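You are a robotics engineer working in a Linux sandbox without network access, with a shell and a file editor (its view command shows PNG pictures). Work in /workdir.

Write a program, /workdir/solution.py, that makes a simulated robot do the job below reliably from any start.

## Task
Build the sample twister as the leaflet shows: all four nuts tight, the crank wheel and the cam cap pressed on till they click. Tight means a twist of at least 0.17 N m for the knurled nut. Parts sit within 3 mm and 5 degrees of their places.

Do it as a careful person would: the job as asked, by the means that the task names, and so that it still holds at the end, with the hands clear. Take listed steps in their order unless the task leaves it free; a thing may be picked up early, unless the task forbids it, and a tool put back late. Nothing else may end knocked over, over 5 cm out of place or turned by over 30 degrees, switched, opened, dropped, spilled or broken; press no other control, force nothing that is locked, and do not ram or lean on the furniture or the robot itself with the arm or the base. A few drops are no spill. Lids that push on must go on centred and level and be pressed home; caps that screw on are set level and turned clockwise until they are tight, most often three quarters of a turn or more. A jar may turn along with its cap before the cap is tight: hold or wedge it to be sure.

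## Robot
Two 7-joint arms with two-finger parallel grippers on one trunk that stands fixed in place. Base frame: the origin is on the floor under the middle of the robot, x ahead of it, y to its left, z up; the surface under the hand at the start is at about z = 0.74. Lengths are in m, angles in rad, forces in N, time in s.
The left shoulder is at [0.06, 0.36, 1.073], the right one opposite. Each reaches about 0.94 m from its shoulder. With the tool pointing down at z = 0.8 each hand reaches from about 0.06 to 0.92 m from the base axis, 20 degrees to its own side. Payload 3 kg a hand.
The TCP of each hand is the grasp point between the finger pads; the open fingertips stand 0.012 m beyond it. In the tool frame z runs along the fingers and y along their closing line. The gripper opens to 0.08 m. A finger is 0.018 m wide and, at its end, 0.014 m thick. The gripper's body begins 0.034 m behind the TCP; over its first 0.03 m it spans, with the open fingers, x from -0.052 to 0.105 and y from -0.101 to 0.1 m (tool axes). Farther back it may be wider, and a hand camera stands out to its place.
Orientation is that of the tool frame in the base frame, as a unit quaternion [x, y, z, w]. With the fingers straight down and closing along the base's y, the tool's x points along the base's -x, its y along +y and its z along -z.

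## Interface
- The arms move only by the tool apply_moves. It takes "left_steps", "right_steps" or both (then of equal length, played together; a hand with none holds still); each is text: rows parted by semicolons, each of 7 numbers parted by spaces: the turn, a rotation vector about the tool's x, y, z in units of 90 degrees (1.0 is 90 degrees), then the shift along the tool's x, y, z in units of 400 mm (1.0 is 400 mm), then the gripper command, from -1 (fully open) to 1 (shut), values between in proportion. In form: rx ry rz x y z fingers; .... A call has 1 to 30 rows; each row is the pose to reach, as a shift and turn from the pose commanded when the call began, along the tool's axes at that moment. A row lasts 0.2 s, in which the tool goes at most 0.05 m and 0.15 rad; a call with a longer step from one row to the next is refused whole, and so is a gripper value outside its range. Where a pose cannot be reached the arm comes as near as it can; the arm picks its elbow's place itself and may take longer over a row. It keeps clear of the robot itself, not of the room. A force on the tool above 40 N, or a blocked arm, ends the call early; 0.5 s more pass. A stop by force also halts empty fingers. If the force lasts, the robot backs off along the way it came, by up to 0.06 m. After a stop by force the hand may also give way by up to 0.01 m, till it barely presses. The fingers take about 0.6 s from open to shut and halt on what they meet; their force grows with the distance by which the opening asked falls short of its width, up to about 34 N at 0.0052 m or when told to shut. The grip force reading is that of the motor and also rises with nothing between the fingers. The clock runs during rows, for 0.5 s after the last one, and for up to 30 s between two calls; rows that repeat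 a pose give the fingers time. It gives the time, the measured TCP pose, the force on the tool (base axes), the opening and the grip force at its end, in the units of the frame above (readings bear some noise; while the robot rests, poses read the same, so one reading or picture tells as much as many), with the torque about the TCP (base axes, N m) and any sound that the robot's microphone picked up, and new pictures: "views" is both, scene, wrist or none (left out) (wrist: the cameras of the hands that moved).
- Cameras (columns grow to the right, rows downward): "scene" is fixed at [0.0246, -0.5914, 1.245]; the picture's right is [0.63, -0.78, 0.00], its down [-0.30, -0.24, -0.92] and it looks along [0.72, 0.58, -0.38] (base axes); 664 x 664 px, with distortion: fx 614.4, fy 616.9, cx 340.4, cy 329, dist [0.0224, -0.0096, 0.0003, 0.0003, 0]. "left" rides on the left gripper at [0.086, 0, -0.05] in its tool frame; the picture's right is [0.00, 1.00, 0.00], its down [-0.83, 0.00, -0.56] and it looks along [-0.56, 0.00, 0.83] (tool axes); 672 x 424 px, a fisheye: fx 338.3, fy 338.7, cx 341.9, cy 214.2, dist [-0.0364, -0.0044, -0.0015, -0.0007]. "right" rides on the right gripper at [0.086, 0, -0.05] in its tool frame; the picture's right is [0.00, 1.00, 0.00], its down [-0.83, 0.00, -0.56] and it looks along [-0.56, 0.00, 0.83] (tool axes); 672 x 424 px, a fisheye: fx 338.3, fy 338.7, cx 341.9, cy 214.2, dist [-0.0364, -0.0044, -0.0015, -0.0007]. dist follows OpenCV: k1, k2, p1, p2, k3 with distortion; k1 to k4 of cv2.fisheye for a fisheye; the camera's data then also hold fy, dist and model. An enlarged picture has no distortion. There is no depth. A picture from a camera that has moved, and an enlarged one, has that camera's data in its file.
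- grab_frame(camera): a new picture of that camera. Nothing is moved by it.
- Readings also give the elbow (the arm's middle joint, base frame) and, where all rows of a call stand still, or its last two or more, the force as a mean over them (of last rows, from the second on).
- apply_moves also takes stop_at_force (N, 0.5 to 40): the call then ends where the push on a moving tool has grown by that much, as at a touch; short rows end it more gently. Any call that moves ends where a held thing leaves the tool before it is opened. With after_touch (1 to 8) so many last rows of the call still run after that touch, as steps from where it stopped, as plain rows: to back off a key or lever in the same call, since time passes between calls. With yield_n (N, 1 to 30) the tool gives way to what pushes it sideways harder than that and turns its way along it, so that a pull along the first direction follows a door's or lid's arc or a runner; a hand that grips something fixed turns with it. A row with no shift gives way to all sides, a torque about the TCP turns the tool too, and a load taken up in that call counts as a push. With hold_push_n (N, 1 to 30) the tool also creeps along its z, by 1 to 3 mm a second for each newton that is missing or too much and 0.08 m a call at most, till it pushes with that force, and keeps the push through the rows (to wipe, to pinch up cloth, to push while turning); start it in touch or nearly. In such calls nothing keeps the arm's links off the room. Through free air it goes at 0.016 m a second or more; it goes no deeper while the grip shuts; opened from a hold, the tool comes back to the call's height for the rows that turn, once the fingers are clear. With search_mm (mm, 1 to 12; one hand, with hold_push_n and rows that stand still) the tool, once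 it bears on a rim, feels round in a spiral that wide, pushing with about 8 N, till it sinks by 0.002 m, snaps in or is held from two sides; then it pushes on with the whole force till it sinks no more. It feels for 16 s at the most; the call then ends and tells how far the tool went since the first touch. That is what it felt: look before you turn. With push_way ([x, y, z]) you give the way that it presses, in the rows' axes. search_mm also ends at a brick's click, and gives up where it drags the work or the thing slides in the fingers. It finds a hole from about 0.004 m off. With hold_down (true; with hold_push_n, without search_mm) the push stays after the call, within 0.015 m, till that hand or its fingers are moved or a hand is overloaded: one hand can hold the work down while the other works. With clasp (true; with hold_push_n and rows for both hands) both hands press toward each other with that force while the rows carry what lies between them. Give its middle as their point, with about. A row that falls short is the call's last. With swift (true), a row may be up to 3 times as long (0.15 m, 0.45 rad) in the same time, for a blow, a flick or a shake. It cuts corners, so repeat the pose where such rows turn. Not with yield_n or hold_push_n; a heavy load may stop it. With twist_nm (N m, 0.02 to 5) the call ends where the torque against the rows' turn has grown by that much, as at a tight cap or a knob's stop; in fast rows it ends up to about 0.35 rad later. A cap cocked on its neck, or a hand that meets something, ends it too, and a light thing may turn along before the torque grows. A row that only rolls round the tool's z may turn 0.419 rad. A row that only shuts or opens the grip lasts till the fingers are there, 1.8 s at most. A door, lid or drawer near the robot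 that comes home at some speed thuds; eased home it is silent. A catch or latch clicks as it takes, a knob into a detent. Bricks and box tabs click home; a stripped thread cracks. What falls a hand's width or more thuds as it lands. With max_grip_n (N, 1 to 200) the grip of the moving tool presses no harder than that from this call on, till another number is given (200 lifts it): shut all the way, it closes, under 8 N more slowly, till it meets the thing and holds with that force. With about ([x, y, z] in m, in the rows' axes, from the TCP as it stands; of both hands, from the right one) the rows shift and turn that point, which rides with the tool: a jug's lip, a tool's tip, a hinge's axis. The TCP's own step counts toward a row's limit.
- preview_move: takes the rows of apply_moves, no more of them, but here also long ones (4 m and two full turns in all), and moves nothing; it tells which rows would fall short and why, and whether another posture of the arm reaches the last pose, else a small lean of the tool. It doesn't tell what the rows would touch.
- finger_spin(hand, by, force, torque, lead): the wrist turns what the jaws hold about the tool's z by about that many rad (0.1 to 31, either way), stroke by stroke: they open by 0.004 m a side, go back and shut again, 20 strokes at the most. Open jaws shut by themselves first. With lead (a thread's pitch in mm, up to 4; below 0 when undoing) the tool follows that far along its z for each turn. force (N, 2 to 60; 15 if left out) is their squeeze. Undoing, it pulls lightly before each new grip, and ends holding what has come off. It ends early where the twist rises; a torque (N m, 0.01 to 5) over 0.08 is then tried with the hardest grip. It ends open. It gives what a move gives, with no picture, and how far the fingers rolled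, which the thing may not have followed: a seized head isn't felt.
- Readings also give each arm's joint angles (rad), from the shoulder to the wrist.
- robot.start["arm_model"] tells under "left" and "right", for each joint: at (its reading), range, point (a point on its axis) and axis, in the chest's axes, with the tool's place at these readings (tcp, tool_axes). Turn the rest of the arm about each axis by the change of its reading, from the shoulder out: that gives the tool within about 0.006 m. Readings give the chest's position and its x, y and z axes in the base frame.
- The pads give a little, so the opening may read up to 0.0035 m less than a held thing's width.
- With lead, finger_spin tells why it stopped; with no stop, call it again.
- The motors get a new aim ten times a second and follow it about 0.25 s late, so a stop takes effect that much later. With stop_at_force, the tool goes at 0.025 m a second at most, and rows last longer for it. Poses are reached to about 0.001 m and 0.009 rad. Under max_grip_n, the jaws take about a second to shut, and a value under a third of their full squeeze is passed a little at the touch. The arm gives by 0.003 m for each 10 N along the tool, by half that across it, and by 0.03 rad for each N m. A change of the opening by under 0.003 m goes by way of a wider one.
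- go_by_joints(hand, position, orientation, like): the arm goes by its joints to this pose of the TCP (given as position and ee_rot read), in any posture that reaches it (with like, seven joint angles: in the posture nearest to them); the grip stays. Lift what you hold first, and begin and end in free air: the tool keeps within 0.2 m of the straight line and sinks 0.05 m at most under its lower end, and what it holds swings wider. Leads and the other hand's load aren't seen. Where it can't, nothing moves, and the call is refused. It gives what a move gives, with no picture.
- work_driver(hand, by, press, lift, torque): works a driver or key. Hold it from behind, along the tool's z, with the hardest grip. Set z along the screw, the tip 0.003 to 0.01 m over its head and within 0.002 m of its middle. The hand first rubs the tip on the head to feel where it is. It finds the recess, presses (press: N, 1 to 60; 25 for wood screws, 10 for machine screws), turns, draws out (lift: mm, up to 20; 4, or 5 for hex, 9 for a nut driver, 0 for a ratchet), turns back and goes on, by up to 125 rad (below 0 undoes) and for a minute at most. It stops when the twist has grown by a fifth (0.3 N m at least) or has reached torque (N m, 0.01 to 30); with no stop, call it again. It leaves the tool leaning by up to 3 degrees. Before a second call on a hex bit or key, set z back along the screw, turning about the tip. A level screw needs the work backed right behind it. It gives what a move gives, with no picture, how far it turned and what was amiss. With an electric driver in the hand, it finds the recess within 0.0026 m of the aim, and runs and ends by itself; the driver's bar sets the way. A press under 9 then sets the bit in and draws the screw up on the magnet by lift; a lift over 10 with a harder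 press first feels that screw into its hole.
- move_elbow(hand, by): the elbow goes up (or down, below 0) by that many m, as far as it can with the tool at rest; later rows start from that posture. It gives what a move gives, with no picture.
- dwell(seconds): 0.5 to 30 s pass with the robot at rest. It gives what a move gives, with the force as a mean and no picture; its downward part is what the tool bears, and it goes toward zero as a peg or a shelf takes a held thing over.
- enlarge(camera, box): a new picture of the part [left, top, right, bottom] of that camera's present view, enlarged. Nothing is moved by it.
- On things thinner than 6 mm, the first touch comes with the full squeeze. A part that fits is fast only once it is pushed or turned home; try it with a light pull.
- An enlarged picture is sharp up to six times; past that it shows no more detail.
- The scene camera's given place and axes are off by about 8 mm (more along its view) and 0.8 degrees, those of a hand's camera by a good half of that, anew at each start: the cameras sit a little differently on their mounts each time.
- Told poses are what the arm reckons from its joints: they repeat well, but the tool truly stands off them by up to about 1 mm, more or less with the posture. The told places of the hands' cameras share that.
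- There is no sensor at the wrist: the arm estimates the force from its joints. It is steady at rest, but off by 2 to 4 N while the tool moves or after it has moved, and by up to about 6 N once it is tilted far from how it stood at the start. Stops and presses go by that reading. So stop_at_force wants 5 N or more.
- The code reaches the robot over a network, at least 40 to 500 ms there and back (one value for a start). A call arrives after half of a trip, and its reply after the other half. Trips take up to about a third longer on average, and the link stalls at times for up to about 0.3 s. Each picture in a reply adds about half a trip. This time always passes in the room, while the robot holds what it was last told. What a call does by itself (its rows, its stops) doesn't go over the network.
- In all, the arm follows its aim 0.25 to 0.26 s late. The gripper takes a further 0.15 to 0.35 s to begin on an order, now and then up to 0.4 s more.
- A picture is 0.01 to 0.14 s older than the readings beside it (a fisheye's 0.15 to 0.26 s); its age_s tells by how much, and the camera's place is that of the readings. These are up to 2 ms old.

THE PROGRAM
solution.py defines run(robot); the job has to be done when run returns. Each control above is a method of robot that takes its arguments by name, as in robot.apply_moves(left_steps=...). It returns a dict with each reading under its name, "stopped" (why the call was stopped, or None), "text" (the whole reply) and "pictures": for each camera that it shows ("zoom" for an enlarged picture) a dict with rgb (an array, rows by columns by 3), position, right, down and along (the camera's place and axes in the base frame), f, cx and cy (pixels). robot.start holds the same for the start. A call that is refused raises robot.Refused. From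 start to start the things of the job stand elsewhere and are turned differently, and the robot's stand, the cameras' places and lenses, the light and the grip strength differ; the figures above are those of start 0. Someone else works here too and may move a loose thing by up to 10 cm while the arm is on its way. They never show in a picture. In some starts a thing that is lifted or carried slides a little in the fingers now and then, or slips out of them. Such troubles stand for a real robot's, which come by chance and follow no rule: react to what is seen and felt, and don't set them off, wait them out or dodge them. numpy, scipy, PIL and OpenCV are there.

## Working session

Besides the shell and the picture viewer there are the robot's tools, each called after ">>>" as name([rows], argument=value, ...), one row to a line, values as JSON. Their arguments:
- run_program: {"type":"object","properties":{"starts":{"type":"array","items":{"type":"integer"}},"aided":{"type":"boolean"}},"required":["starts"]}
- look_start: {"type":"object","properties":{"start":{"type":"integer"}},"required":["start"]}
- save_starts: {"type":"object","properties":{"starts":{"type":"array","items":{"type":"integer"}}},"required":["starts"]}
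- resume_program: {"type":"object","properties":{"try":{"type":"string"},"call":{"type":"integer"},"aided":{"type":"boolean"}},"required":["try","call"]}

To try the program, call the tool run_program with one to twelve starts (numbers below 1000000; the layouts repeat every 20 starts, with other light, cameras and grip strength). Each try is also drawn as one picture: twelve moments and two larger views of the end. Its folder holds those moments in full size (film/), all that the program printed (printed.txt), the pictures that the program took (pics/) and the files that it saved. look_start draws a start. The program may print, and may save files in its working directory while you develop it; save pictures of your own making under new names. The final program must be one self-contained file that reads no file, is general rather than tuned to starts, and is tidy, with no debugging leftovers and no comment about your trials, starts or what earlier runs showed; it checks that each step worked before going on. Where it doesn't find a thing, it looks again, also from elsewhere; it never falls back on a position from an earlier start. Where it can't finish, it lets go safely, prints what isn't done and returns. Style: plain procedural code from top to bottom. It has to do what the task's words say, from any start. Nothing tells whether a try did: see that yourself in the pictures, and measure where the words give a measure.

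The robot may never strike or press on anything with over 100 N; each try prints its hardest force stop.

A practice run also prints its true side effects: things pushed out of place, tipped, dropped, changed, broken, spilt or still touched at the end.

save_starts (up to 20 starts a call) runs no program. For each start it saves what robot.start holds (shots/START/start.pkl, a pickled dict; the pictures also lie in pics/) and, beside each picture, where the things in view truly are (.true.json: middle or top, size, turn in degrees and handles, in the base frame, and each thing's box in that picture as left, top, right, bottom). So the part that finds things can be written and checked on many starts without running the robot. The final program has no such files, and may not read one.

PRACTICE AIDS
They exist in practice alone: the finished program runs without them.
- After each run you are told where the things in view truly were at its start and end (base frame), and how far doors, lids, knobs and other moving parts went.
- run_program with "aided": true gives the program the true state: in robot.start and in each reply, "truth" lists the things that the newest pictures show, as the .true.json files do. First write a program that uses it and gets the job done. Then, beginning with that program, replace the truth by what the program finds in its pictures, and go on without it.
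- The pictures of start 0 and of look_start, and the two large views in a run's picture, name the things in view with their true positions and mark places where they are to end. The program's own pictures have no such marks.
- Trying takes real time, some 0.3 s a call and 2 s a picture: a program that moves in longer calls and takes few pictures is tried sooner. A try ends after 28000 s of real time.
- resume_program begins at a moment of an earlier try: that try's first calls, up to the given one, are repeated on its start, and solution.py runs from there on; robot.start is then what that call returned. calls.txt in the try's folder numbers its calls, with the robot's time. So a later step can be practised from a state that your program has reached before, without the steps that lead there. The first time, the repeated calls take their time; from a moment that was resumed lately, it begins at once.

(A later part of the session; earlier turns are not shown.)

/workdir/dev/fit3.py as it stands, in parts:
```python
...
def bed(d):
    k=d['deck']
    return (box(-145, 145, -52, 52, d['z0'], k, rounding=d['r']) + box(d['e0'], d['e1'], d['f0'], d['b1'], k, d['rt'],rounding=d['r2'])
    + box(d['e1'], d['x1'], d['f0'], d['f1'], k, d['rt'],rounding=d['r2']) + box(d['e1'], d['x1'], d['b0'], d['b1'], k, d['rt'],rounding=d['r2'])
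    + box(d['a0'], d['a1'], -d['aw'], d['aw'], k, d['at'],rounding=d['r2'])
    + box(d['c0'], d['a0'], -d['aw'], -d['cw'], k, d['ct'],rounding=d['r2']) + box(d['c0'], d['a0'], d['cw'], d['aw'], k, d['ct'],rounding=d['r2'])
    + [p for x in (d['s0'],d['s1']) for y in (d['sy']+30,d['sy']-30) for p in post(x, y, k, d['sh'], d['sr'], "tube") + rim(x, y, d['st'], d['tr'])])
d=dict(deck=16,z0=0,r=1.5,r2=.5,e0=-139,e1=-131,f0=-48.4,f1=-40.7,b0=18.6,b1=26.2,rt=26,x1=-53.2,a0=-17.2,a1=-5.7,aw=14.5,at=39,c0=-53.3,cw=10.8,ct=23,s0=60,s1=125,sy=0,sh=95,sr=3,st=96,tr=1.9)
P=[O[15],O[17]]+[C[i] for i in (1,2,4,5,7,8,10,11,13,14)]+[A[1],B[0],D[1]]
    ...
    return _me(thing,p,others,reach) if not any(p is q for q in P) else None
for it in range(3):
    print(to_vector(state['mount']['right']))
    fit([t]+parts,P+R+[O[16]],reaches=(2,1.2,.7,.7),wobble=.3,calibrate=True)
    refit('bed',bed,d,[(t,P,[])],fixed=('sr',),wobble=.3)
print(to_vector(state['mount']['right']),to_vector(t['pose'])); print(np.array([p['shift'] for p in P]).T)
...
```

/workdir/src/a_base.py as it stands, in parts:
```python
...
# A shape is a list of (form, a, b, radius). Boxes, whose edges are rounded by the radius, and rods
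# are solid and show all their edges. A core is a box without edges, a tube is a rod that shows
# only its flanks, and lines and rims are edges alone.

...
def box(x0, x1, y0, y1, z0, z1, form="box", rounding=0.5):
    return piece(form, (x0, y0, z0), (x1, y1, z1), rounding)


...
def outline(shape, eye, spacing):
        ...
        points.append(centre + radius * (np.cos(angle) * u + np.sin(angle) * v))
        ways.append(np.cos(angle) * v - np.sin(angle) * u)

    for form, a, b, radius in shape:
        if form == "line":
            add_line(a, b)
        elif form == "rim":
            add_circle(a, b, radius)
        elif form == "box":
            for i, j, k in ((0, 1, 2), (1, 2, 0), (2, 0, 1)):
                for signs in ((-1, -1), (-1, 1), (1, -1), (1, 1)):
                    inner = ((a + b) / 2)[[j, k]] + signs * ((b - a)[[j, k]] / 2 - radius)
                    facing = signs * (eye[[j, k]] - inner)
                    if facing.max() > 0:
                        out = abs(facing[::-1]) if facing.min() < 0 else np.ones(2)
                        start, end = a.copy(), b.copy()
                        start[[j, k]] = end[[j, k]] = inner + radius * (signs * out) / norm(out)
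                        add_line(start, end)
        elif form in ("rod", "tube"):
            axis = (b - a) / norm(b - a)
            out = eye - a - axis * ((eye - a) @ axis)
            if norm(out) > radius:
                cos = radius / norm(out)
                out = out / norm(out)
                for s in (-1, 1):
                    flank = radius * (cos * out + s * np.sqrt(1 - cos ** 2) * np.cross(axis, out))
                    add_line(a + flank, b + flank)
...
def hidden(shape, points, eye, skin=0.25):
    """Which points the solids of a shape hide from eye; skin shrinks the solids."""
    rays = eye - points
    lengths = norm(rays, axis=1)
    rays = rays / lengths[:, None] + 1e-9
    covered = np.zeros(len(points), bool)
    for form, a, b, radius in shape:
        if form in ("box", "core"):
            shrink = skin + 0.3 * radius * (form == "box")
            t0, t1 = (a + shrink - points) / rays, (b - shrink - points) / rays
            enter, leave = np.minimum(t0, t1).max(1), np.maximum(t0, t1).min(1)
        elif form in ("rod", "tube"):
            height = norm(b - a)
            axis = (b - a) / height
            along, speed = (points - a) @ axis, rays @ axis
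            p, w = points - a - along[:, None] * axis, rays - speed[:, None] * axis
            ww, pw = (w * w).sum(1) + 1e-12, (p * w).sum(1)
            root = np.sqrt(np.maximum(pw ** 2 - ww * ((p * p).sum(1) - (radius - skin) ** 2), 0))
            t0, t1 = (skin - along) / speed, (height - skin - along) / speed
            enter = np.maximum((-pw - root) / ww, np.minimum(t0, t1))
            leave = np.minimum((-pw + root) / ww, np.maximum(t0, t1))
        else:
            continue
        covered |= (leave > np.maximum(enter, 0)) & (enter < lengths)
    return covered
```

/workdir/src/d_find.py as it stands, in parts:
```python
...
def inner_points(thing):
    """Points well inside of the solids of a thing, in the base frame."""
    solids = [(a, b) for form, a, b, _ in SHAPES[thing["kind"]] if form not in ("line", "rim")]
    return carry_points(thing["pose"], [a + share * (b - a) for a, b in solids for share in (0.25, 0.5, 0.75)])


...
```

View /workdir/pics/a.png

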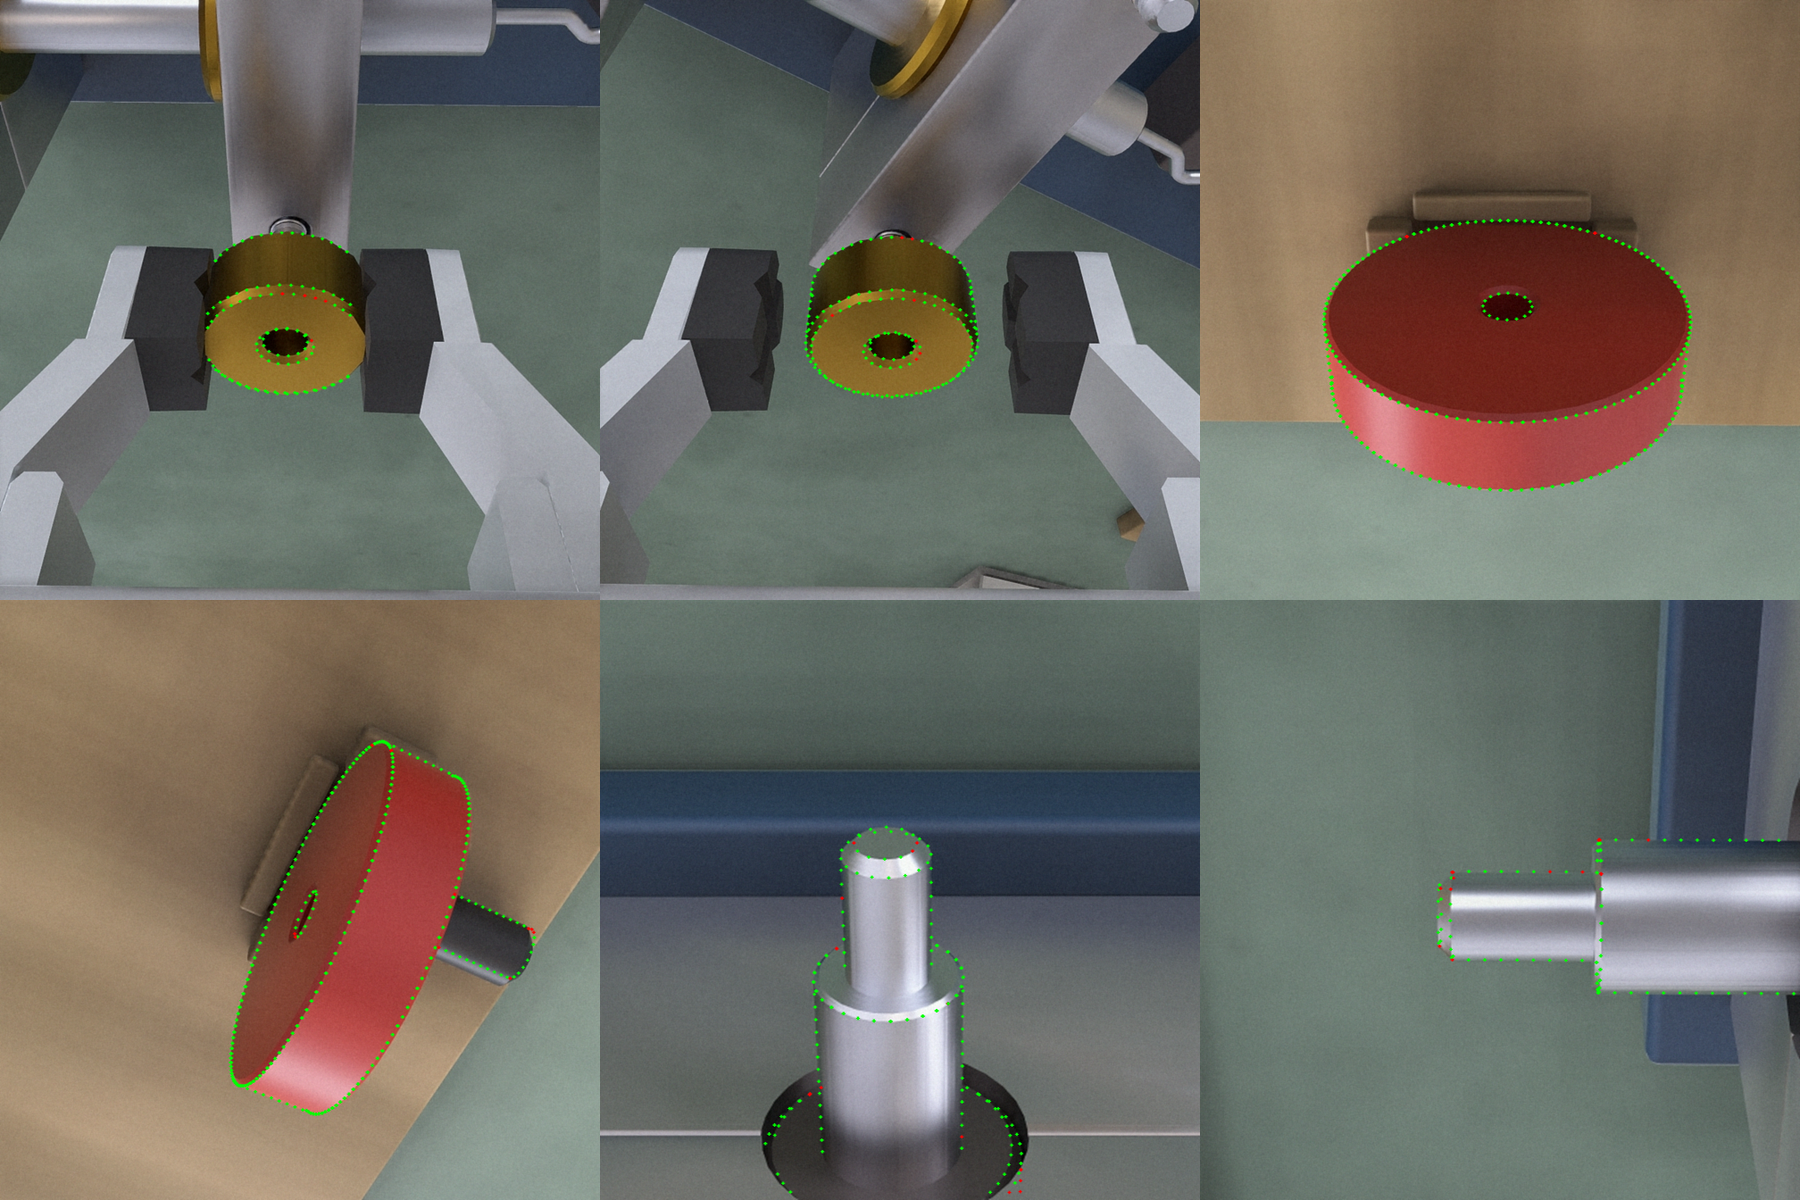

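```bash
cd /workdir && python3 - <<'E'
s=open('dev/fit3.py').read()
s=s.replace("for it in range(3):","""_ve=visible_edges
def visible_edges(thing,p,others,sp): return _ve(thing,p,[o for o in p['next'] if o['kind']!='bed'] if thing['kind']=='bed' else others,sp)
for it in range(3):""")
open('dev/fit3.py','w').write(s)
E
python3 dev/fit3.py
```

```text
[ 2.78  4.28 -9.77 -0.19 -0.45 -0.15]
bed {'deck': 14.41, 'z0': 4.29, 'r': 0.68, 'r2': 2.01, 'e0': -138.94, 'e1': -130.36, 'f0': -48.23, 'f1': -39.93, 'b0': 18.83, 'b1': 27.54, 'rt': 26.09, 'x1': -52.76, 'a0': -17.33, 'a1': -4.91, 'aw': 14.6, 'at': 39.97, 'c0': -53.17, 'cw': 10.37, 'ct': 24.14, 's0': 60.35, 's1': 125.52, 'sy': 0.46, 'sh': 95.0, 'sr': 3.0, 'st': 96.17, 'tr': 1.96} [0.68, 0.77, 0.83, 0.93, 0.77, 0.91, 0.78, 0.79, 0.62, 0.81, 0.69, 0.8, 0.69, 0.73, 0.7]
[ 1.87  3.88 -8.79 -0.24 -0.26 -0.47]
bed {'deck': 14.41, 'z0': 4.32, 'r': 0.67, 'r2': 2.01, 'e0': -138.94, 'e1': -130.36, 'f0': -48.23, 'f1': -39.93, 'b0': 18.83, 'b1': 27.55, 'rt': 26.09, 'x1': -52.76, 'a0': -17.32, 'a1': -4.9, 'aw': 14.62, 'at': 40.0, 'c0': -53.17, 'cw': 10.37, 'ct': 24.15, 's0': 60.34, 's1': 125.5, 'sy': 0.45, 'sh': 95.0, 'sr': 3.0, 'st': 96.16, 'tr': 1.96} [0.67, 0.77, 0.83, 0.93, 0.77, 0.91, 0.79, 0.79, 0.62, 0.81, 0.69, 0.79, 0.69, 0.75, 0.71]
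[ 1.98  3.93 -8.73 -0.26 -0.25 -0.49]
bed {'deck': 14.4, 'z0': 4.33, 'r': 0.66, 'r2': 2.02, 'e0': -138.95, 'e1': -130.36, 'f0': -48.23, 'f1': -39.93, 'b0': 18.83, 'b1': 27.55, 'rt': 26.08, 'x1': -52.76, 'a0': -17.32, 'a1': -4.9, 'aw': 14.62, 'at': 40.0, 'c0': -53.16, 'cw': 10.37, 'ct': 24.13, 's0': 60.33, 's1': 125.5, 'sy': 0.45, 'sh': 95.0, 'sr': 3.0, 'st': 96.15, 'tr': 1.96} [0.67, 0.76, 0.83, 0.93, 0.77, 0.9, 0.79, 0.8, 0.62, 0.81, 0.69, 0.8, 0.69, 0.75, 0.71]
[ 1.99  3.9  -8.72 -0.27 -0.25 -0.49] [649.98  52.88 740.     0.01   0.01 -90.89]
[[-0.23  0.07 -0.18 -0.09  0.1   0.06  0.03 -0.01 -0.12  0.14  0.05  0.11  0.01  0.06  0.02]
 [ 0.11  0.12  0.    0.04 -0.05 -0.09 -0.14  0.16  0.18 -0.16 -0.24  0.02  0.04  0.14 -0.13]
 [ 0.12 -0.03  0.17 -0.32  0.12 -0.29 -0.06  0.08  0.   -0.05  0.19  0.05 -0.02  0.04  0.02]]
```

View /workdir/pics/a.png

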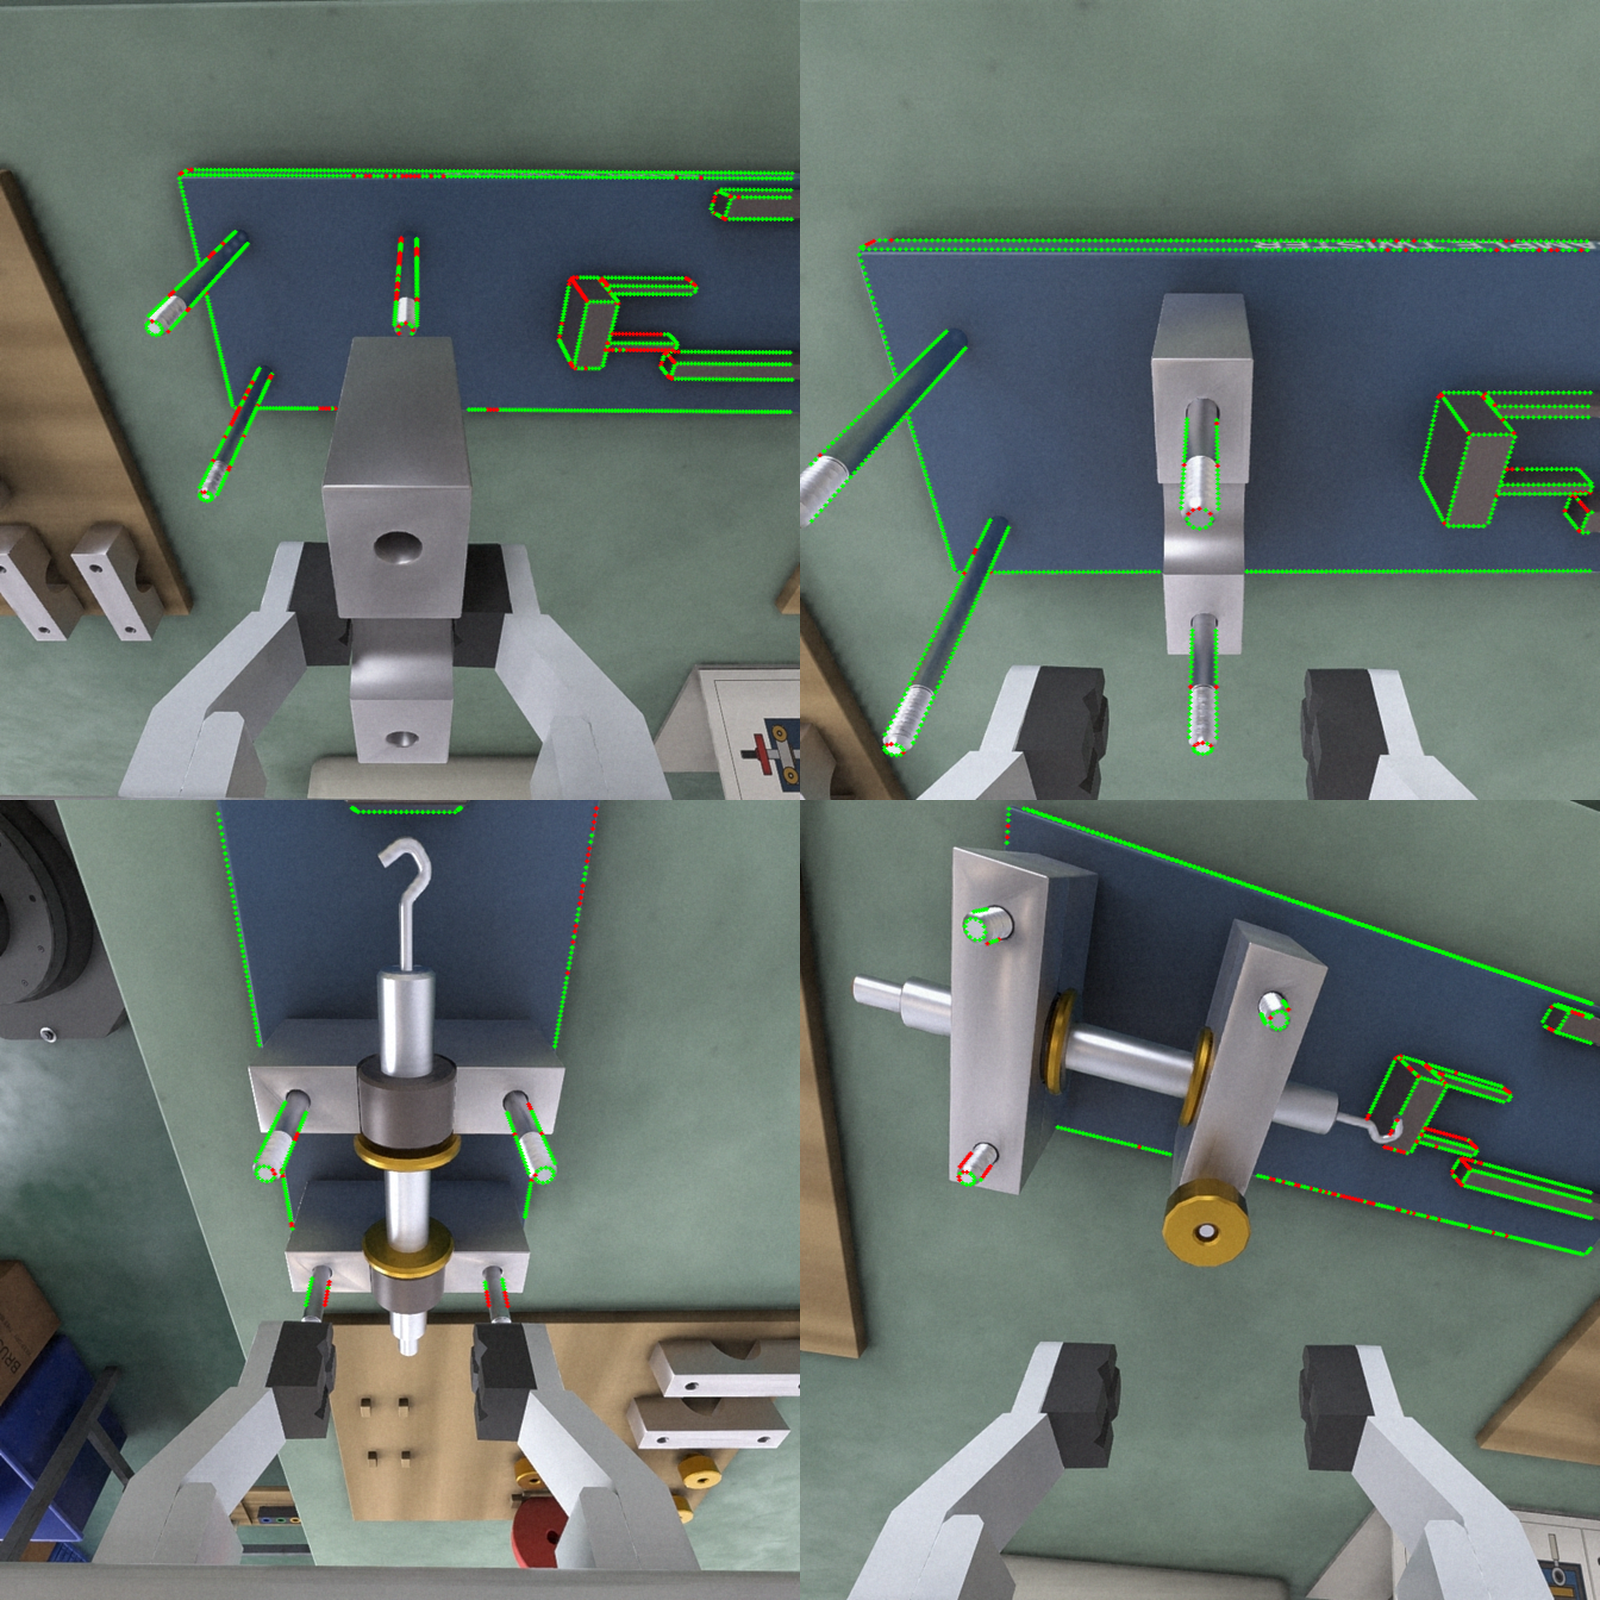

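```bash
cd /workdir && python3 - <<'E'
s=open('src/a_base.py').read()
s=s.replace('''# are solid and show all their edges. A core is a box without edges, a tube is a rod that shows
# only its flanks, and lines and rims are edges alone.''','''# are solid and show all their edges. A slab is a box that shows only its outline, a core is a box
# without edges, a tube is a rod that shows only its flanks, and lines and rims are edges alone.

BOXES, RODS = ("box", "slab", "core"), ("rod", "tube")
''')
s=s.replace('''        elif form == "box":''','''        elif form in ("box", "slab"):''')
s=s.replace("if facing.max() > 0:",'if facing.max() > 0 and (form == "box" or facing.min() < 0):')
s=s.replace('''        if form in ("box", "core"):
            shrink = skin + 0.3 * radius * (form == "box")''','''        if form in BOXES:
            shrink = skin + 0.3 * radius * (form != "core")''').replace('elif form in ("rod", "tube"):','elif form in RODS:')
open('src/a_base.py','w').write(s)
s=open('src/d_find.py').read()
s=s.replace('if form in ("box", "core"):','if form in BOXES:').replace('elif form in ("rod", "tube"):','elif form in RODS:').replace('if form not in ("line", "rim")]','if form in BOXES + RODS]')
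open('src/d_find.py','w').write(s)
s=open('dev/fit3.py').read()
s=s.replace("box(-145, 145, -52, 52, d['z0'], k, rounding=d['r'])","box(-d['L'], d['L'], -d['W'], d['W'], d['z0'], k,'slab', rounding=d['r'])").replace("d=dict(deck=16,z0=0,r=1.5,r2=.5,","d=dict(L=145,W=52,deck=16,z0=2,r=2.5,r2=1,").replace("fixed=('sr',)","fixed=('sr','deck','s0','s1','sy','st','sh')")
open('dev/fit3.py','w').write(s)
E
python3 dev/fit3.py | tail -5
```

```text
bed {'L': 145.46, 'W': 52.35, 'deck': 16.0, 'z0': 2.1, 'r': 4.24, 'r2': 1.32, 'e0': -137.97, 'e1': -129.82, 'f0': -48.54, 'f1': -40.51, 'b0': 18.14, 'b1': 26.48, 'rt': 27.17, 'x1': -52.48, 'a0': -17.38, 'a1': -5.23, 'aw': 14.73, 'at': 40.03, 'c0': -53.48, 'cw': 10.54, 'ct': 23.74, 's0': 60.0, 's1': 125.0, 'sy': 0.0, 'sh': 95.0, 'sr': 3.0, 'st': 96.0, 'tr': 1.98} [0.7, 0.77, 0.82, 0.92, 0.82, 0.84, 0.86, 0.82, 0.65, 0.81, 0.7, 0.6, 0.73, 0.74, 0.75]
[ 2.09  3.75 -8.41 -0.32 -0.29 -0.38] [650.5   52.44 740.     0.     0.01 -91.01]
[[-0.05  0.09 -0.16 -0.08  0.02  0.03 -0.02 -0.05 -0.05  0.2   0.04 -0.01 -0.09 -0.08  0.2 ]
 [-0.18 -0.09 -0.18 -0.08  0.09  0.03 -0.13  0.14  0.07 -0.27  0.19  0.19 -0.09  0.01  0.3 ]
 [ 0.03  0.17  0.37 -0.05  0.05 -0.35 -0.58 -0.41  0.05  0.01 -0.12  0.15  0.26  0.22 -0.13]]
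```

```bash
cd /workdir && ls -la . src dev runs 2>/dev/null | head -100 && wc -l src/*.py dev/*.py
```

```text
.:
total 96
drwxr-xr-x  9 agent agent  4096 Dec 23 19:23 .
drwxr-xr-x 22 root  root   4096 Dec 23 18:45 ..
drwxr-xr-x  2 agent agent  4096 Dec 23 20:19 __pycache__
drwxr-xr-x  2 agent agent  4096 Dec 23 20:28 dev
drwxr-xr-x  2 agent agent  4096 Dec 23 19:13 pics
drwxr-xr-x 26 agent agent  4096 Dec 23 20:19 runs
drwxr-xr-x 22 agent agent  4096 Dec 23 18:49 shots
-rw-r--r--  1 agent agent 55372 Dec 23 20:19 solution.py
drwxr-xr-x  2 agent agent  4096 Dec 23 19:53 src
drwxr-xr-x  3 agent agent  4096 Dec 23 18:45 start0

dev:
total 92
drwxr-xr-x 2 agent agent 4096 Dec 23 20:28 .
drwxr-xr-x 9 agent agent 4096 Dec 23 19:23 ..
-rwxr-xr-x 1 agent agent  246 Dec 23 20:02 build.sh
-rw-r--r-- 1 agent agent  721 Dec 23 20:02 common.py
-rw-r--r-- 1 agent agent 6406 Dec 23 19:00 dims.json
-rw-r--r-- 1 agent agent 7344 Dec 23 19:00 dims.py
-rw-r--r-- 1 agent agent 1646 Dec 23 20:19 exp.py
-rw-r--r-- 1 agent agent 2503 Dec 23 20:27 fit2.py
-rw-r--r-- 1 agent agent 2308 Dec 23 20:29 fit3.py
-rw-r--r-- 1 agent agent 4253 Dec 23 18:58 geo.py
-rw-r--r-- 1 agent agent 2803 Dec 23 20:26 hooks.py
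-rw-r--r-- 1 agent agent 4226 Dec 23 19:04 lib0.py
-rw-r--r-- 1 agent agent 4973 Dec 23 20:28 off.py
-rw-r--r-- 1 agent agent  800 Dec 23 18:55 sheet.py
-rw-r--r-- 1 agent agent  644 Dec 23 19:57 t.py
-rw-r--r-- 1 agent agent 1010 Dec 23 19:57 t2.py
-rw-r--r-- 1 agent agent  891 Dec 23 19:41 t3.py
-rw-r--r-- 1 agent agent  510 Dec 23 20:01 v.py

runs:
total 104
drwxr-xr-x 26 agent agent 4096 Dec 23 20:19 .
drwxr-xr-x  9 agent agent 4096 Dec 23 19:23 ..
drwxr-xr-x  4 agent agent 4096 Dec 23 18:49 002_start0
drwxr-xr-x  4 agent agent 4096 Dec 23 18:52 003_start0
drwxr-xr-x  4 agent agent 4096 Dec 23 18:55 004_start0
drwxr-xr-x  4 agent agent 4096 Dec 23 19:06 005_start0
drwxr-xr-x  4 agent agent 4096 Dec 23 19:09 006_start0
drwxr-xr-x  4 agent agent 4096 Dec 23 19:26 007_start0
drwxr-xr-x  4 agent agent 4096 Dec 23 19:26 007_start1
drwxr-xr-x  4 agent agent 4096 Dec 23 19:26 007_start11
drwxr-xr-x  4 agent agent 4096 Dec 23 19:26 007_start15
drwxr-xr-x  4 agent agent 4096 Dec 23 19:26 007_start18
drwxr-xr-x  4 agent agent 4096 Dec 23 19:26 007_start2
drwxr-xr-x  4 agent agent 4096 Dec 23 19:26 007_start3
drwxr-xr-x  4 agent agent 4096 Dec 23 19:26 007_start5
drwxr-xr-x  4 agent agent 4096 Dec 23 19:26 007_start6
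drwxr-xr-x  4 agent agent 4096 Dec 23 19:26 007_start8
drwxr-xr-x  4 agent agent 4096 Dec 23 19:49 008_start0
drwxr-xr-x  4 agent agent 4096 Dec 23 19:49 008_start1
drwxr-xr-x  4 agent agent 4096 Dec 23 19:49 008_start6
drwxr-xr-x  4 agent agent 4096 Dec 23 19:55 009_start0
drwxr-xr-x  4 agent agent 4096 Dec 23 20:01 010_start0
drwxr-xr-x  4 agent agent 4096 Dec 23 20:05 011_start0
drwxr-xr-x  4 agent agent 4096 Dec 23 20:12 012_start0
drwxr-xr-x  4 agent agent 4096 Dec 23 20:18 013_start0
drwxr-xr-x  4 agent agent 4096 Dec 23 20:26 014_start0

src:
total 68
drwxr-xr-x 2 agent agent  4096 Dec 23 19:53 .
drwxr-xr-x 9 agent agent  4096 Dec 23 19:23 ..
-rw-r--r-- 1 agent agent 11489 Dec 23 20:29 a_base.py
-rw-r--r-- 1 agent agent  2486 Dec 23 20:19 b_motion.py
-rw-r--r-- 1 agent agent 16366 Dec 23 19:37 c_vision.py
-rw-r--r-- 1 agent agent  9963 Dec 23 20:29 d_find.py
-rw-r--r-- 1 agent agent  4699 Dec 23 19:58 e_bed.py
-rw-r--r-- 1 agent agent  5389 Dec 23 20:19 f_handle.py
  260 src/a_base.py
   73 src/b_motion.py
  320 src/c_vision.py
  225 src/d_find.py
  100 src/e_bed.py
  128 src/f_handle.py
   19 dev/common.py
  126 dev/dims.py
   30 dev/exp.py
   36 dev/fit2.py
   29 dev/fit3.py
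   82 dev/geo.py
   46 dev/hooks.py
   81 dev/lib0.py
   70 dev/off.py
   16 dev/sheet.py
   10 dev/t.py
   17 dev/t2.py
   20 dev/t3.py
    8 dev/v.py
 1696 total
```

```bash
cd /workdir && cat src/a_base.py src/b_motion.py
```

```text
"""Builds the sample twister. Lengths are in mm, angles in degrees, poses are 4 x 4 matrices."""
import cv2
import numpy as np
from numpy.linalg import inv, norm
from scipy.spatial.transform import Rotation

HANDS = ("left", "right")
SIDE = {"left": 1, "right": -1}
TABLE = 740.0            # height of the bench top
BOARD = 9.0              # thickness of the boards that the parts lie on
FINGERTIP = 12.0         # the fingertips stand this far beyond the TCP
X, Y, Z = np.eye(3)

state = {}               # the robot, its last readings and all that has been seen of the bench


# ---------------------------------------------------------------- geometry

def pose(place=(0, 0, 0), turn=None):
    T = np.eye(4)
    T[:3, 3] = place
    if turn is not None:
        T[:3, :3] = turn
    return T


def rot(axis, angle):
    return Rotation.from_euler(axis, angle, degrees=True).as_matrix()


def from_vector(v):
    return pose(v[:3], Rotation.from_rotvec(v[3:], degrees=True).as_matrix())


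def to_vector(T):
    return np.r_[T[:3, 3], Rotation.from_matrix(T[:3, :3]).as_rotvec(degrees=True)]


def carry_points(T, points):
    return np.asarray(points, float) @ T[:3, :3].T + T[:3, 3]


def raised(T, height):
    return pose((0, 0, height)) @ T


def wrap(angle):
    return (angle + 180) % 360 - 180


def yaw_of(T):
    return np.degrees(np.arctan2(T[1, 0] - T[0, 1], T[0, 0] + T[1, 1]))


def hand_pose(place, yaw=0, lean=0):
    """Fingers down. At yaw 0 they close along y with the camera at -x; lean points them to +x."""
    return pose(place, rot("z", yaw) @ rot("y", -lean) @ np.diag([-1.0, 1, -1]))


def hand_yaw(T):
    return np.degrees(np.arctan2(-T[0, 1], T[1, 1]))


# ---------------------------------------------------------------- shapes of the parts
# A shape is a list of (form, a, b, radius). Boxes, whose edges are rounded by the radius, and rods
# are solid and show all their edges. A slab is a box that shows only its outline, a core is a box
# without edges, a tube is a rod that shows only its flanks, and lines and rims are edges alone.

BOXES, RODS = ("box", "slab", "core"), ("rod", "tube")


def piece(form, a, b, radius=0.0):
    return [(form, np.array(a, float), np.array(b, float), radius)]


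def box(x0, x1, y0, y1, z0, z1, form="box", rounding=0.5):
    return piece(form, (x0, y0, z0), (x1, y1, z1), rounding)


def post(x, y, z0, z1, radius, form="rod"):
    return piece(form, (x, y, z0), (x, y, z1), radius)


def axle(x0, x1, radius, z=0, form="rod"):
    return piece(form, (x0, 0, z), (x1, 0, z), radius)


def rim(x, y, z, radius, axis=Z):
    return piece("rim", (x, y, z), axis, radius)


def lines(*points):
    return [p for a, b in zip(points, points[1:]) for p in piece("line", a, b)]


def bearing_half(height, notch_z, notch_way):
    """A bar with two stud holes and a half-round seat in its top (-1) or bottom (1)."""
    arc = [(13.4 * np.cos(a), notch_z + notch_way * 13.4 * np.sin(a)) for a in np.linspace(0, np.pi, 11)]
    flat_z = height - notch_z
    profile = [(42, notch_z)] + arc + [(-42, notch_z), (-42, flat_z), (42, flat_z), (42, notch_z)]
    shape = box(-10, 10, -42, 42, *sorted((flat_z, notch_z + notch_way * 13.3)), "core")
    for s in (-1, 1):
        shape += box(-10, 10, *sorted((13.3 * s, 42 * s)), 0, height, "core")
        shape += lines(*[(10 * s, y, z) for y, z in profile])
        shape += rim(0, 30 * s, height, 3.4) + rim(0, 30 * s, 0, 3.4)
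        for y, z in ((42, 0), (42, height), (13.3, notch_z)):
            shape += lines((-10, y * s, z), (10, y * s, z))
    return shape


def coil(way):
    """The outer edge of the spring's last turn at one of its ends."""
    return lines(*[(way * (17.2 - 4.6 * a / np.pi / 2), -way * 9.3 * np.sin(a), -9.3 * np.cos(a))
                   for a in np.linspace(0, 2 * np.pi, 15)])


HOOK = [(-65, 0, 0), (-80, 0, 0), (-85, 4.6, 0), (-90, 1, 0), (-87.5, -5, 0)]
STUDS = [(x, y) for x in (60, 125) for y in (30, -30)]
STUD_TOP = 96.0
DECK = 16.0              # top of the bed's plate

SHAPES = {
    "bed": box(-145, 145, -52, 52, 0, DECK, rounding=1.5) + box(-139, -131, -48.4, 26.2, DECK, 26)
    + box(-131, -53.2, -48.4, -40.7, DECK, 26) + box(-131, -53.2, 18.6, 26.2, DECK, 26)
    + box(-17.2, -5.7, -14.5, 14.5, DECK, 39)
    + box(-53.3, -17.2, -14.5, -10.8, DECK, 23) + box(-53.3, -17.2, 10.8, 14.5, DECK, 23)
    + [p for x, y in STUDS for p in post(x, y, DECK, 95, 3, "tube") + rim(x, y, STUD_TOP, 1.9)],
    "block": bearing_half(44, 44, -1),
    "cover": bearing_half(22, 0, 1),
    "shaft": axle(-64.9, 62.3, 7) + axle(62.3, 75.7, 4) + rim(76.9, 0, 0, 2.8, X)
    + [p for a, b in zip(HOOK, HOOK[1:]) for p in piece("tube", a, b, 1.25)]
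    + [p for s in (-1, 1) for p in axle(*sorted((24.5 * s, 40.7 * s)), 13) + rim(41.8 * s, 0, 0, 12, X)
       + axle(*sorted((19.1 * s, 20.8 * s)), 15.45) + rim(17.9 * s, 0, 0, 14.2, X)],
    "nut": post(0, 0, 5.5, 14.85, 12.35) + post(0, 0, 0, 5.5, 7, "tube")
    + rim(0, 0, 15.6, 11.5) + rim(0, 0, 15.6, 4.05) + rim(0, 0, 14.85, 3.2),
    "wheel": axle(0, 12.5, 29.05) + axle(12.5, 17.3, 7.1) + axle(12.5, 43.5, 4.9, z=-20)
    + rim(0, 0, 0, 4, X),
    "slide": box(-37.5, 37.5, -29, 29, 0, 36, rounding=1.0) + box(-30, 37.2, 11.5, 28.8, 35.5, 51.2)
    + box(-30.3, 30.3, -6.6, -3.7, 35.5, 38.5)
    + box(-30.3, -26.1, -2, 11.5, 35.5, 40.7) + box(26.1, 30.3, -2, 11.5, 35.5, 40.7)
    + post(0, -18.6, 35.5, 39.1, 9) + post(0, -18.6, 39.1, 64, 4) + rim(0, -18.6, 65.4, 2.8),
    "spring": axle(-12.6, 12.6, 9.6, form="tube") + coil(-1) + coil(1),
    "jaw": box(-25, 25, -6.5, 6.5, 0, 16),
    "lever": post(0, 0, 0, 13.4, 15) + rim(0, 0, 13.4, 4.3) + rim(0, 0, 0, 4.3)
    + piece("tube", (0, -15, 7), (0, -26, 7), 4.5) + piece("rod", (0, -26.1, 7), (0, -66.4, 7), 7),
    "cap": post(0, 0, 0, 13.5, 8.95) + rim(0, 0, 15.6, 7),
}

# The colour of each part, points inside it that show that colour, and the turn about its own z
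# after which it looks the same (0 for any turn).
LOOKS = {
    "bed": ("blue", [(x, y, 14) for x in (-100, -30, 20, 90, 135) for y in (-25, 0, 38)], 360),
    "block": ("grey", [(x, y, 43) for x in (-5, 5) for y in (-38, -20, 20, 38)], 180),
    "cover": ("grey", [(x, y, 21) for x in (-5, 5) for y in (-38, -15, 15, 38)], 180),
    "shaft": ("grey", [(x, 0, 2) for x in (-56, -33, -8, 0, 8, 33, 54)]
              + [(x, y, 0) for x in (66, 70, 74) for y in (-2.2, 2.2)], 360),
    "nut": ("brass", [(6, 0, 11), (-6, 0, 11), (0, 6, 11), (0, -6, 11)], 0),
    "wheel": ("red", [(6, y, z) for y in (-16, 0, 16) for z in (0, 16)], 360),
    "slide": ("blue", [(x, y, 25) for x in (-30, -18, 18, 30) for y in (-24, -16)], 360),
    "spring": ("dark", [(x, y, 0) for x in (-10, 0, 10) for y in (-4, 4)], 180),
    "jaw": ("brass", [(x, 0, 9) for x in (-20, -10, 0, 10, 20)], 180),
    "lever": ("grey", [(9, 0, 12), (-9, 0, 12), (0, 9, 12), (0, -33, 8), (0, -46, 8), (0, -59, 8)], 360),
    "cap": ("dark", [(4, 0, 9), (-4, 0, 9), (0, 4, 9), (0, -4, 9)], 0),
}
AXIS_HEIGHT = {"shaft": 15.5, "wheel": 29.1, "spring": 9.6}    # these have their origin on their axis

# Log(red / green) and log(blue / green) of the materials, in a picture that is balanced for white.
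TINTS = {"green": (-0.15, -0.135), "wood": (0.15, -0.32), "brass": (0.24, -0.8), "red": (0.65, -0.1),
         "blue": (-0.22, 0.18), "grey": (0.03, -0.05)}


def finger_shape(opening):
    shape = []
    for s in (-1, 1):
        for half, thickness, z0, z1 in ((9, 15, -6, FINGERTIP), (10, 21, -14, -5), (11, 28, -40, -13)):
            shape += box(-half, half, *sorted((s * opening / 2, s * (opening / 2 + thickness))), z0, z1, "core")
    return shape


def gripper_shape(opening):
    """The fingers, the body, the box on its back and the camera, in the tool frame."""
    return (finger_shape(opening) + box(-22, 22, -102, 102, -150, -34, "core")
            + box(-52, -21, -17, 17, -150, -40, "core") + box(66, 106, -19, 19, -150, -33, "core"))


def outline(shape, eye, spacing):
    """Points on the edges of a shape as seen from eye, and the edges' directions there."""
    points, ways = [], []

    def add_line(a, b):
        length = norm(b - a)
        count = max(1, int(length / spacing))
        share = 0.5 + ((np.arange(count) + 0.5) / count - 0.5) * max(0.5, 1 - 1.5 / length)
        points.append(a + share[:, None] * (b - a))
        ways.append(np.tile((b - a) / length, (count, 1)))

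    def add_circle(centre, axis, radius):
        u = np.cross(axis, Z if abs(axis[2]) < 0.9 else X)
        v = np.cross(axis, u)
        angle = np.linspace(0, 2 * np.pi, max(12, int(6.3 * radius / spacing)), endpoint=False)[:, None]
        points.append(centre + radius * (np.cos(angle) * u + np.sin(angle) * v))
        ways.append(np.cos(angle) * v - np.sin(angle) * u)

    for form, a, b, radius in shape:
        if form == "line":
            add_line(a, b)
        elif form == "rim":
            add_circle(a, b, radius)
        elif form in ("box", "slab"):
            for i, j, k in ((0, 1, 2), (1, 2, 0), (2, 0, 1)):
                for signs in ((-1, -1), (-1, 1), (1, -1), (1, 1)):
                    inner = ((a + b) / 2)[[j, k]] + signs * ((b - a)[[j, k]] / 2 - radius)
                    facing = signs * (eye[[j, k]] - inner)
                    if facing.max() > 0 and (form == "box" or facing.min() < 0):
                        out = abs(facing[::-1]) if facing.min() < 0 else np.ones(2)
                        start, end = a.copy(), b.copy()
                        start[[j, k]] = end[[j, k]] = inner + radius * (signs * out) / norm(out)
                        add_line(start, end)
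        elif form in RODS:
            axis = (b - a) / norm(b - a)
            out = eye - a - axis * ((eye - a) @ axis)
            if norm(out) > radius:
                cos = radius / norm(out)
                out = out / norm(out)
                for s in (-1, 1):
                    flank = radius * (cos * out + s * np.sqrt(1 - cos ** 2) * np.cross(axis, out))
                    add_line(a + flank, b + flank)
            if form == "rod":
                add_circle(a, axis, radius)
                add_circle(b, axis, radius)
    return np.vstack(points), np.vstack(ways)


def hidden(shape, points, eye, skin=0.25):
    """Which points the solids of a shape hide from eye; skin shrinks the solids."""
    rays = eye - points
    lengths = norm(rays, axis=1)
    rays = rays / lengths[:, None] + 1e-9
    covered = np.zeros(len(points), bool)
    for form, a, b, radius in shape:
        if form in BOXES:
            shrink = skin + 0.3 * radius * (form != "core")
            t0, t1 = (a + shrink - points) / rays, (b - shrink - points) / rays
            enter, leave = np.minimum(t0, t1).max(1), np.maximum(t0, t1).min(1)
        elif form in RODS:
            height = norm(b - a)
            axis = (b - a) / height
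            along, speed = (points - a) @ axis, rays @ axis
            p, w = points - a - along[:, None] * axis, rays - speed[:, None] * axis
            ww, pw = (w * w).sum(1) + 1e-12, (p * w).sum(1)
            root = np.sqrt(np.maximum(pw ** 2 - ww * ((p * p).sum(1) - (radius - skin) ** 2), 0))
            t0, t1 = (skin - along) / speed, (height - skin - along) / speed
            enter = np.maximum((-pw - root) / ww, np.minimum(t0, t1))
            leave = np.minimum((-pw + root) / ww, np.maximum(t0, t1))
        else:
            continue
        covered |= (leave > np.maximum(enter, 0)) & (enter < lengths)
    return covered


# ---------------------------------------------------------------- moving the arms

def command(control, **arguments):
    """Calls one of the robot's controls and keeps the readings that it returns."""
    reply = getattr(state["robot"], control)(**arguments)
    state["readings"].update(reply)
    return reply


def tool(hand):
    readings = state["readings"]
    return pose(np.array(readings[hand + "_position"]) * 1000,
                Rotation.from_quat(readings[hand + "_ee_rot"]).as_matrix())


def opening(hand):
    return state["readings"][hand + "_grip_width"] * 1000


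def force(hand):
    return np.array(state["readings"][hand + "_force"])


def path_rows(start, goals, step, turn):
    rows = []
    for goal in goals:
        change = to_vector(inv(start) @ goal)
        count = int(np.ceil(max(norm(change[:3]) / step, norm(change[3:]) / turn) - 1e-6))
        rows += [start @ from_vector(change * (i + 1) / count) for i in range(count)]
        start = goal
    return rows or [start]


def rows_text(hand, start, rows):
    fingers = 1 - state["fingers"][hand] / 40
    changes = [to_vector(inv(start) @ row) for row in rows]
    return "; ".join(" ".join(f"{v:.6f}" for v in (*c[3:] / 90, *c[:3] / 400, fingers)) for c in changes)


def move(hand, *goals, step=45.0, turn=8.0, rest=0, **options):
    """Leads the TCP through the goals, step mm and turn degrees a row. Tells why it stopped early."""
    start = tool(hand)
    rows = path_rows(start, goals, step, turn)
    rows += rows[-1:] * rest
    for first in range(0, len(rows), 30):
        batch = rows[first:first + 30]
        reply = command("apply_moves", **{hand + "_steps": rows_text(hand, start, batch)}, **options)
        if reply["stopped"]:
            return reply["stopped"]
        start = batch[-1]
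    return None


def ease_off(hand, aim):
    """Takes the strain off an arm that has been held back from its aim."""
    move(hand, tool(hand) @ inv(aim) @ tool(hand))


def set_fingers(hand, width, **options):
    """Opens the fingers to a width, or shuts them with 0, and returns the width that they reach."""
    state["fingers"][hand] = min(width, 80)
    move(hand, tool(hand), **options)
    return opening(hand)


def within_reach(hand, T):
    shoulder = np.array([60, 360 * SIDE[hand], 1073])
    to_wrist = carry_points(T, (0, 0, -210)) - shoulder
    along = to_wrist @ T[:3, 2]
    across = norm(to_wrist - along * T[:3, 2])
    return np.hypot(along, across - 88) < 709
```

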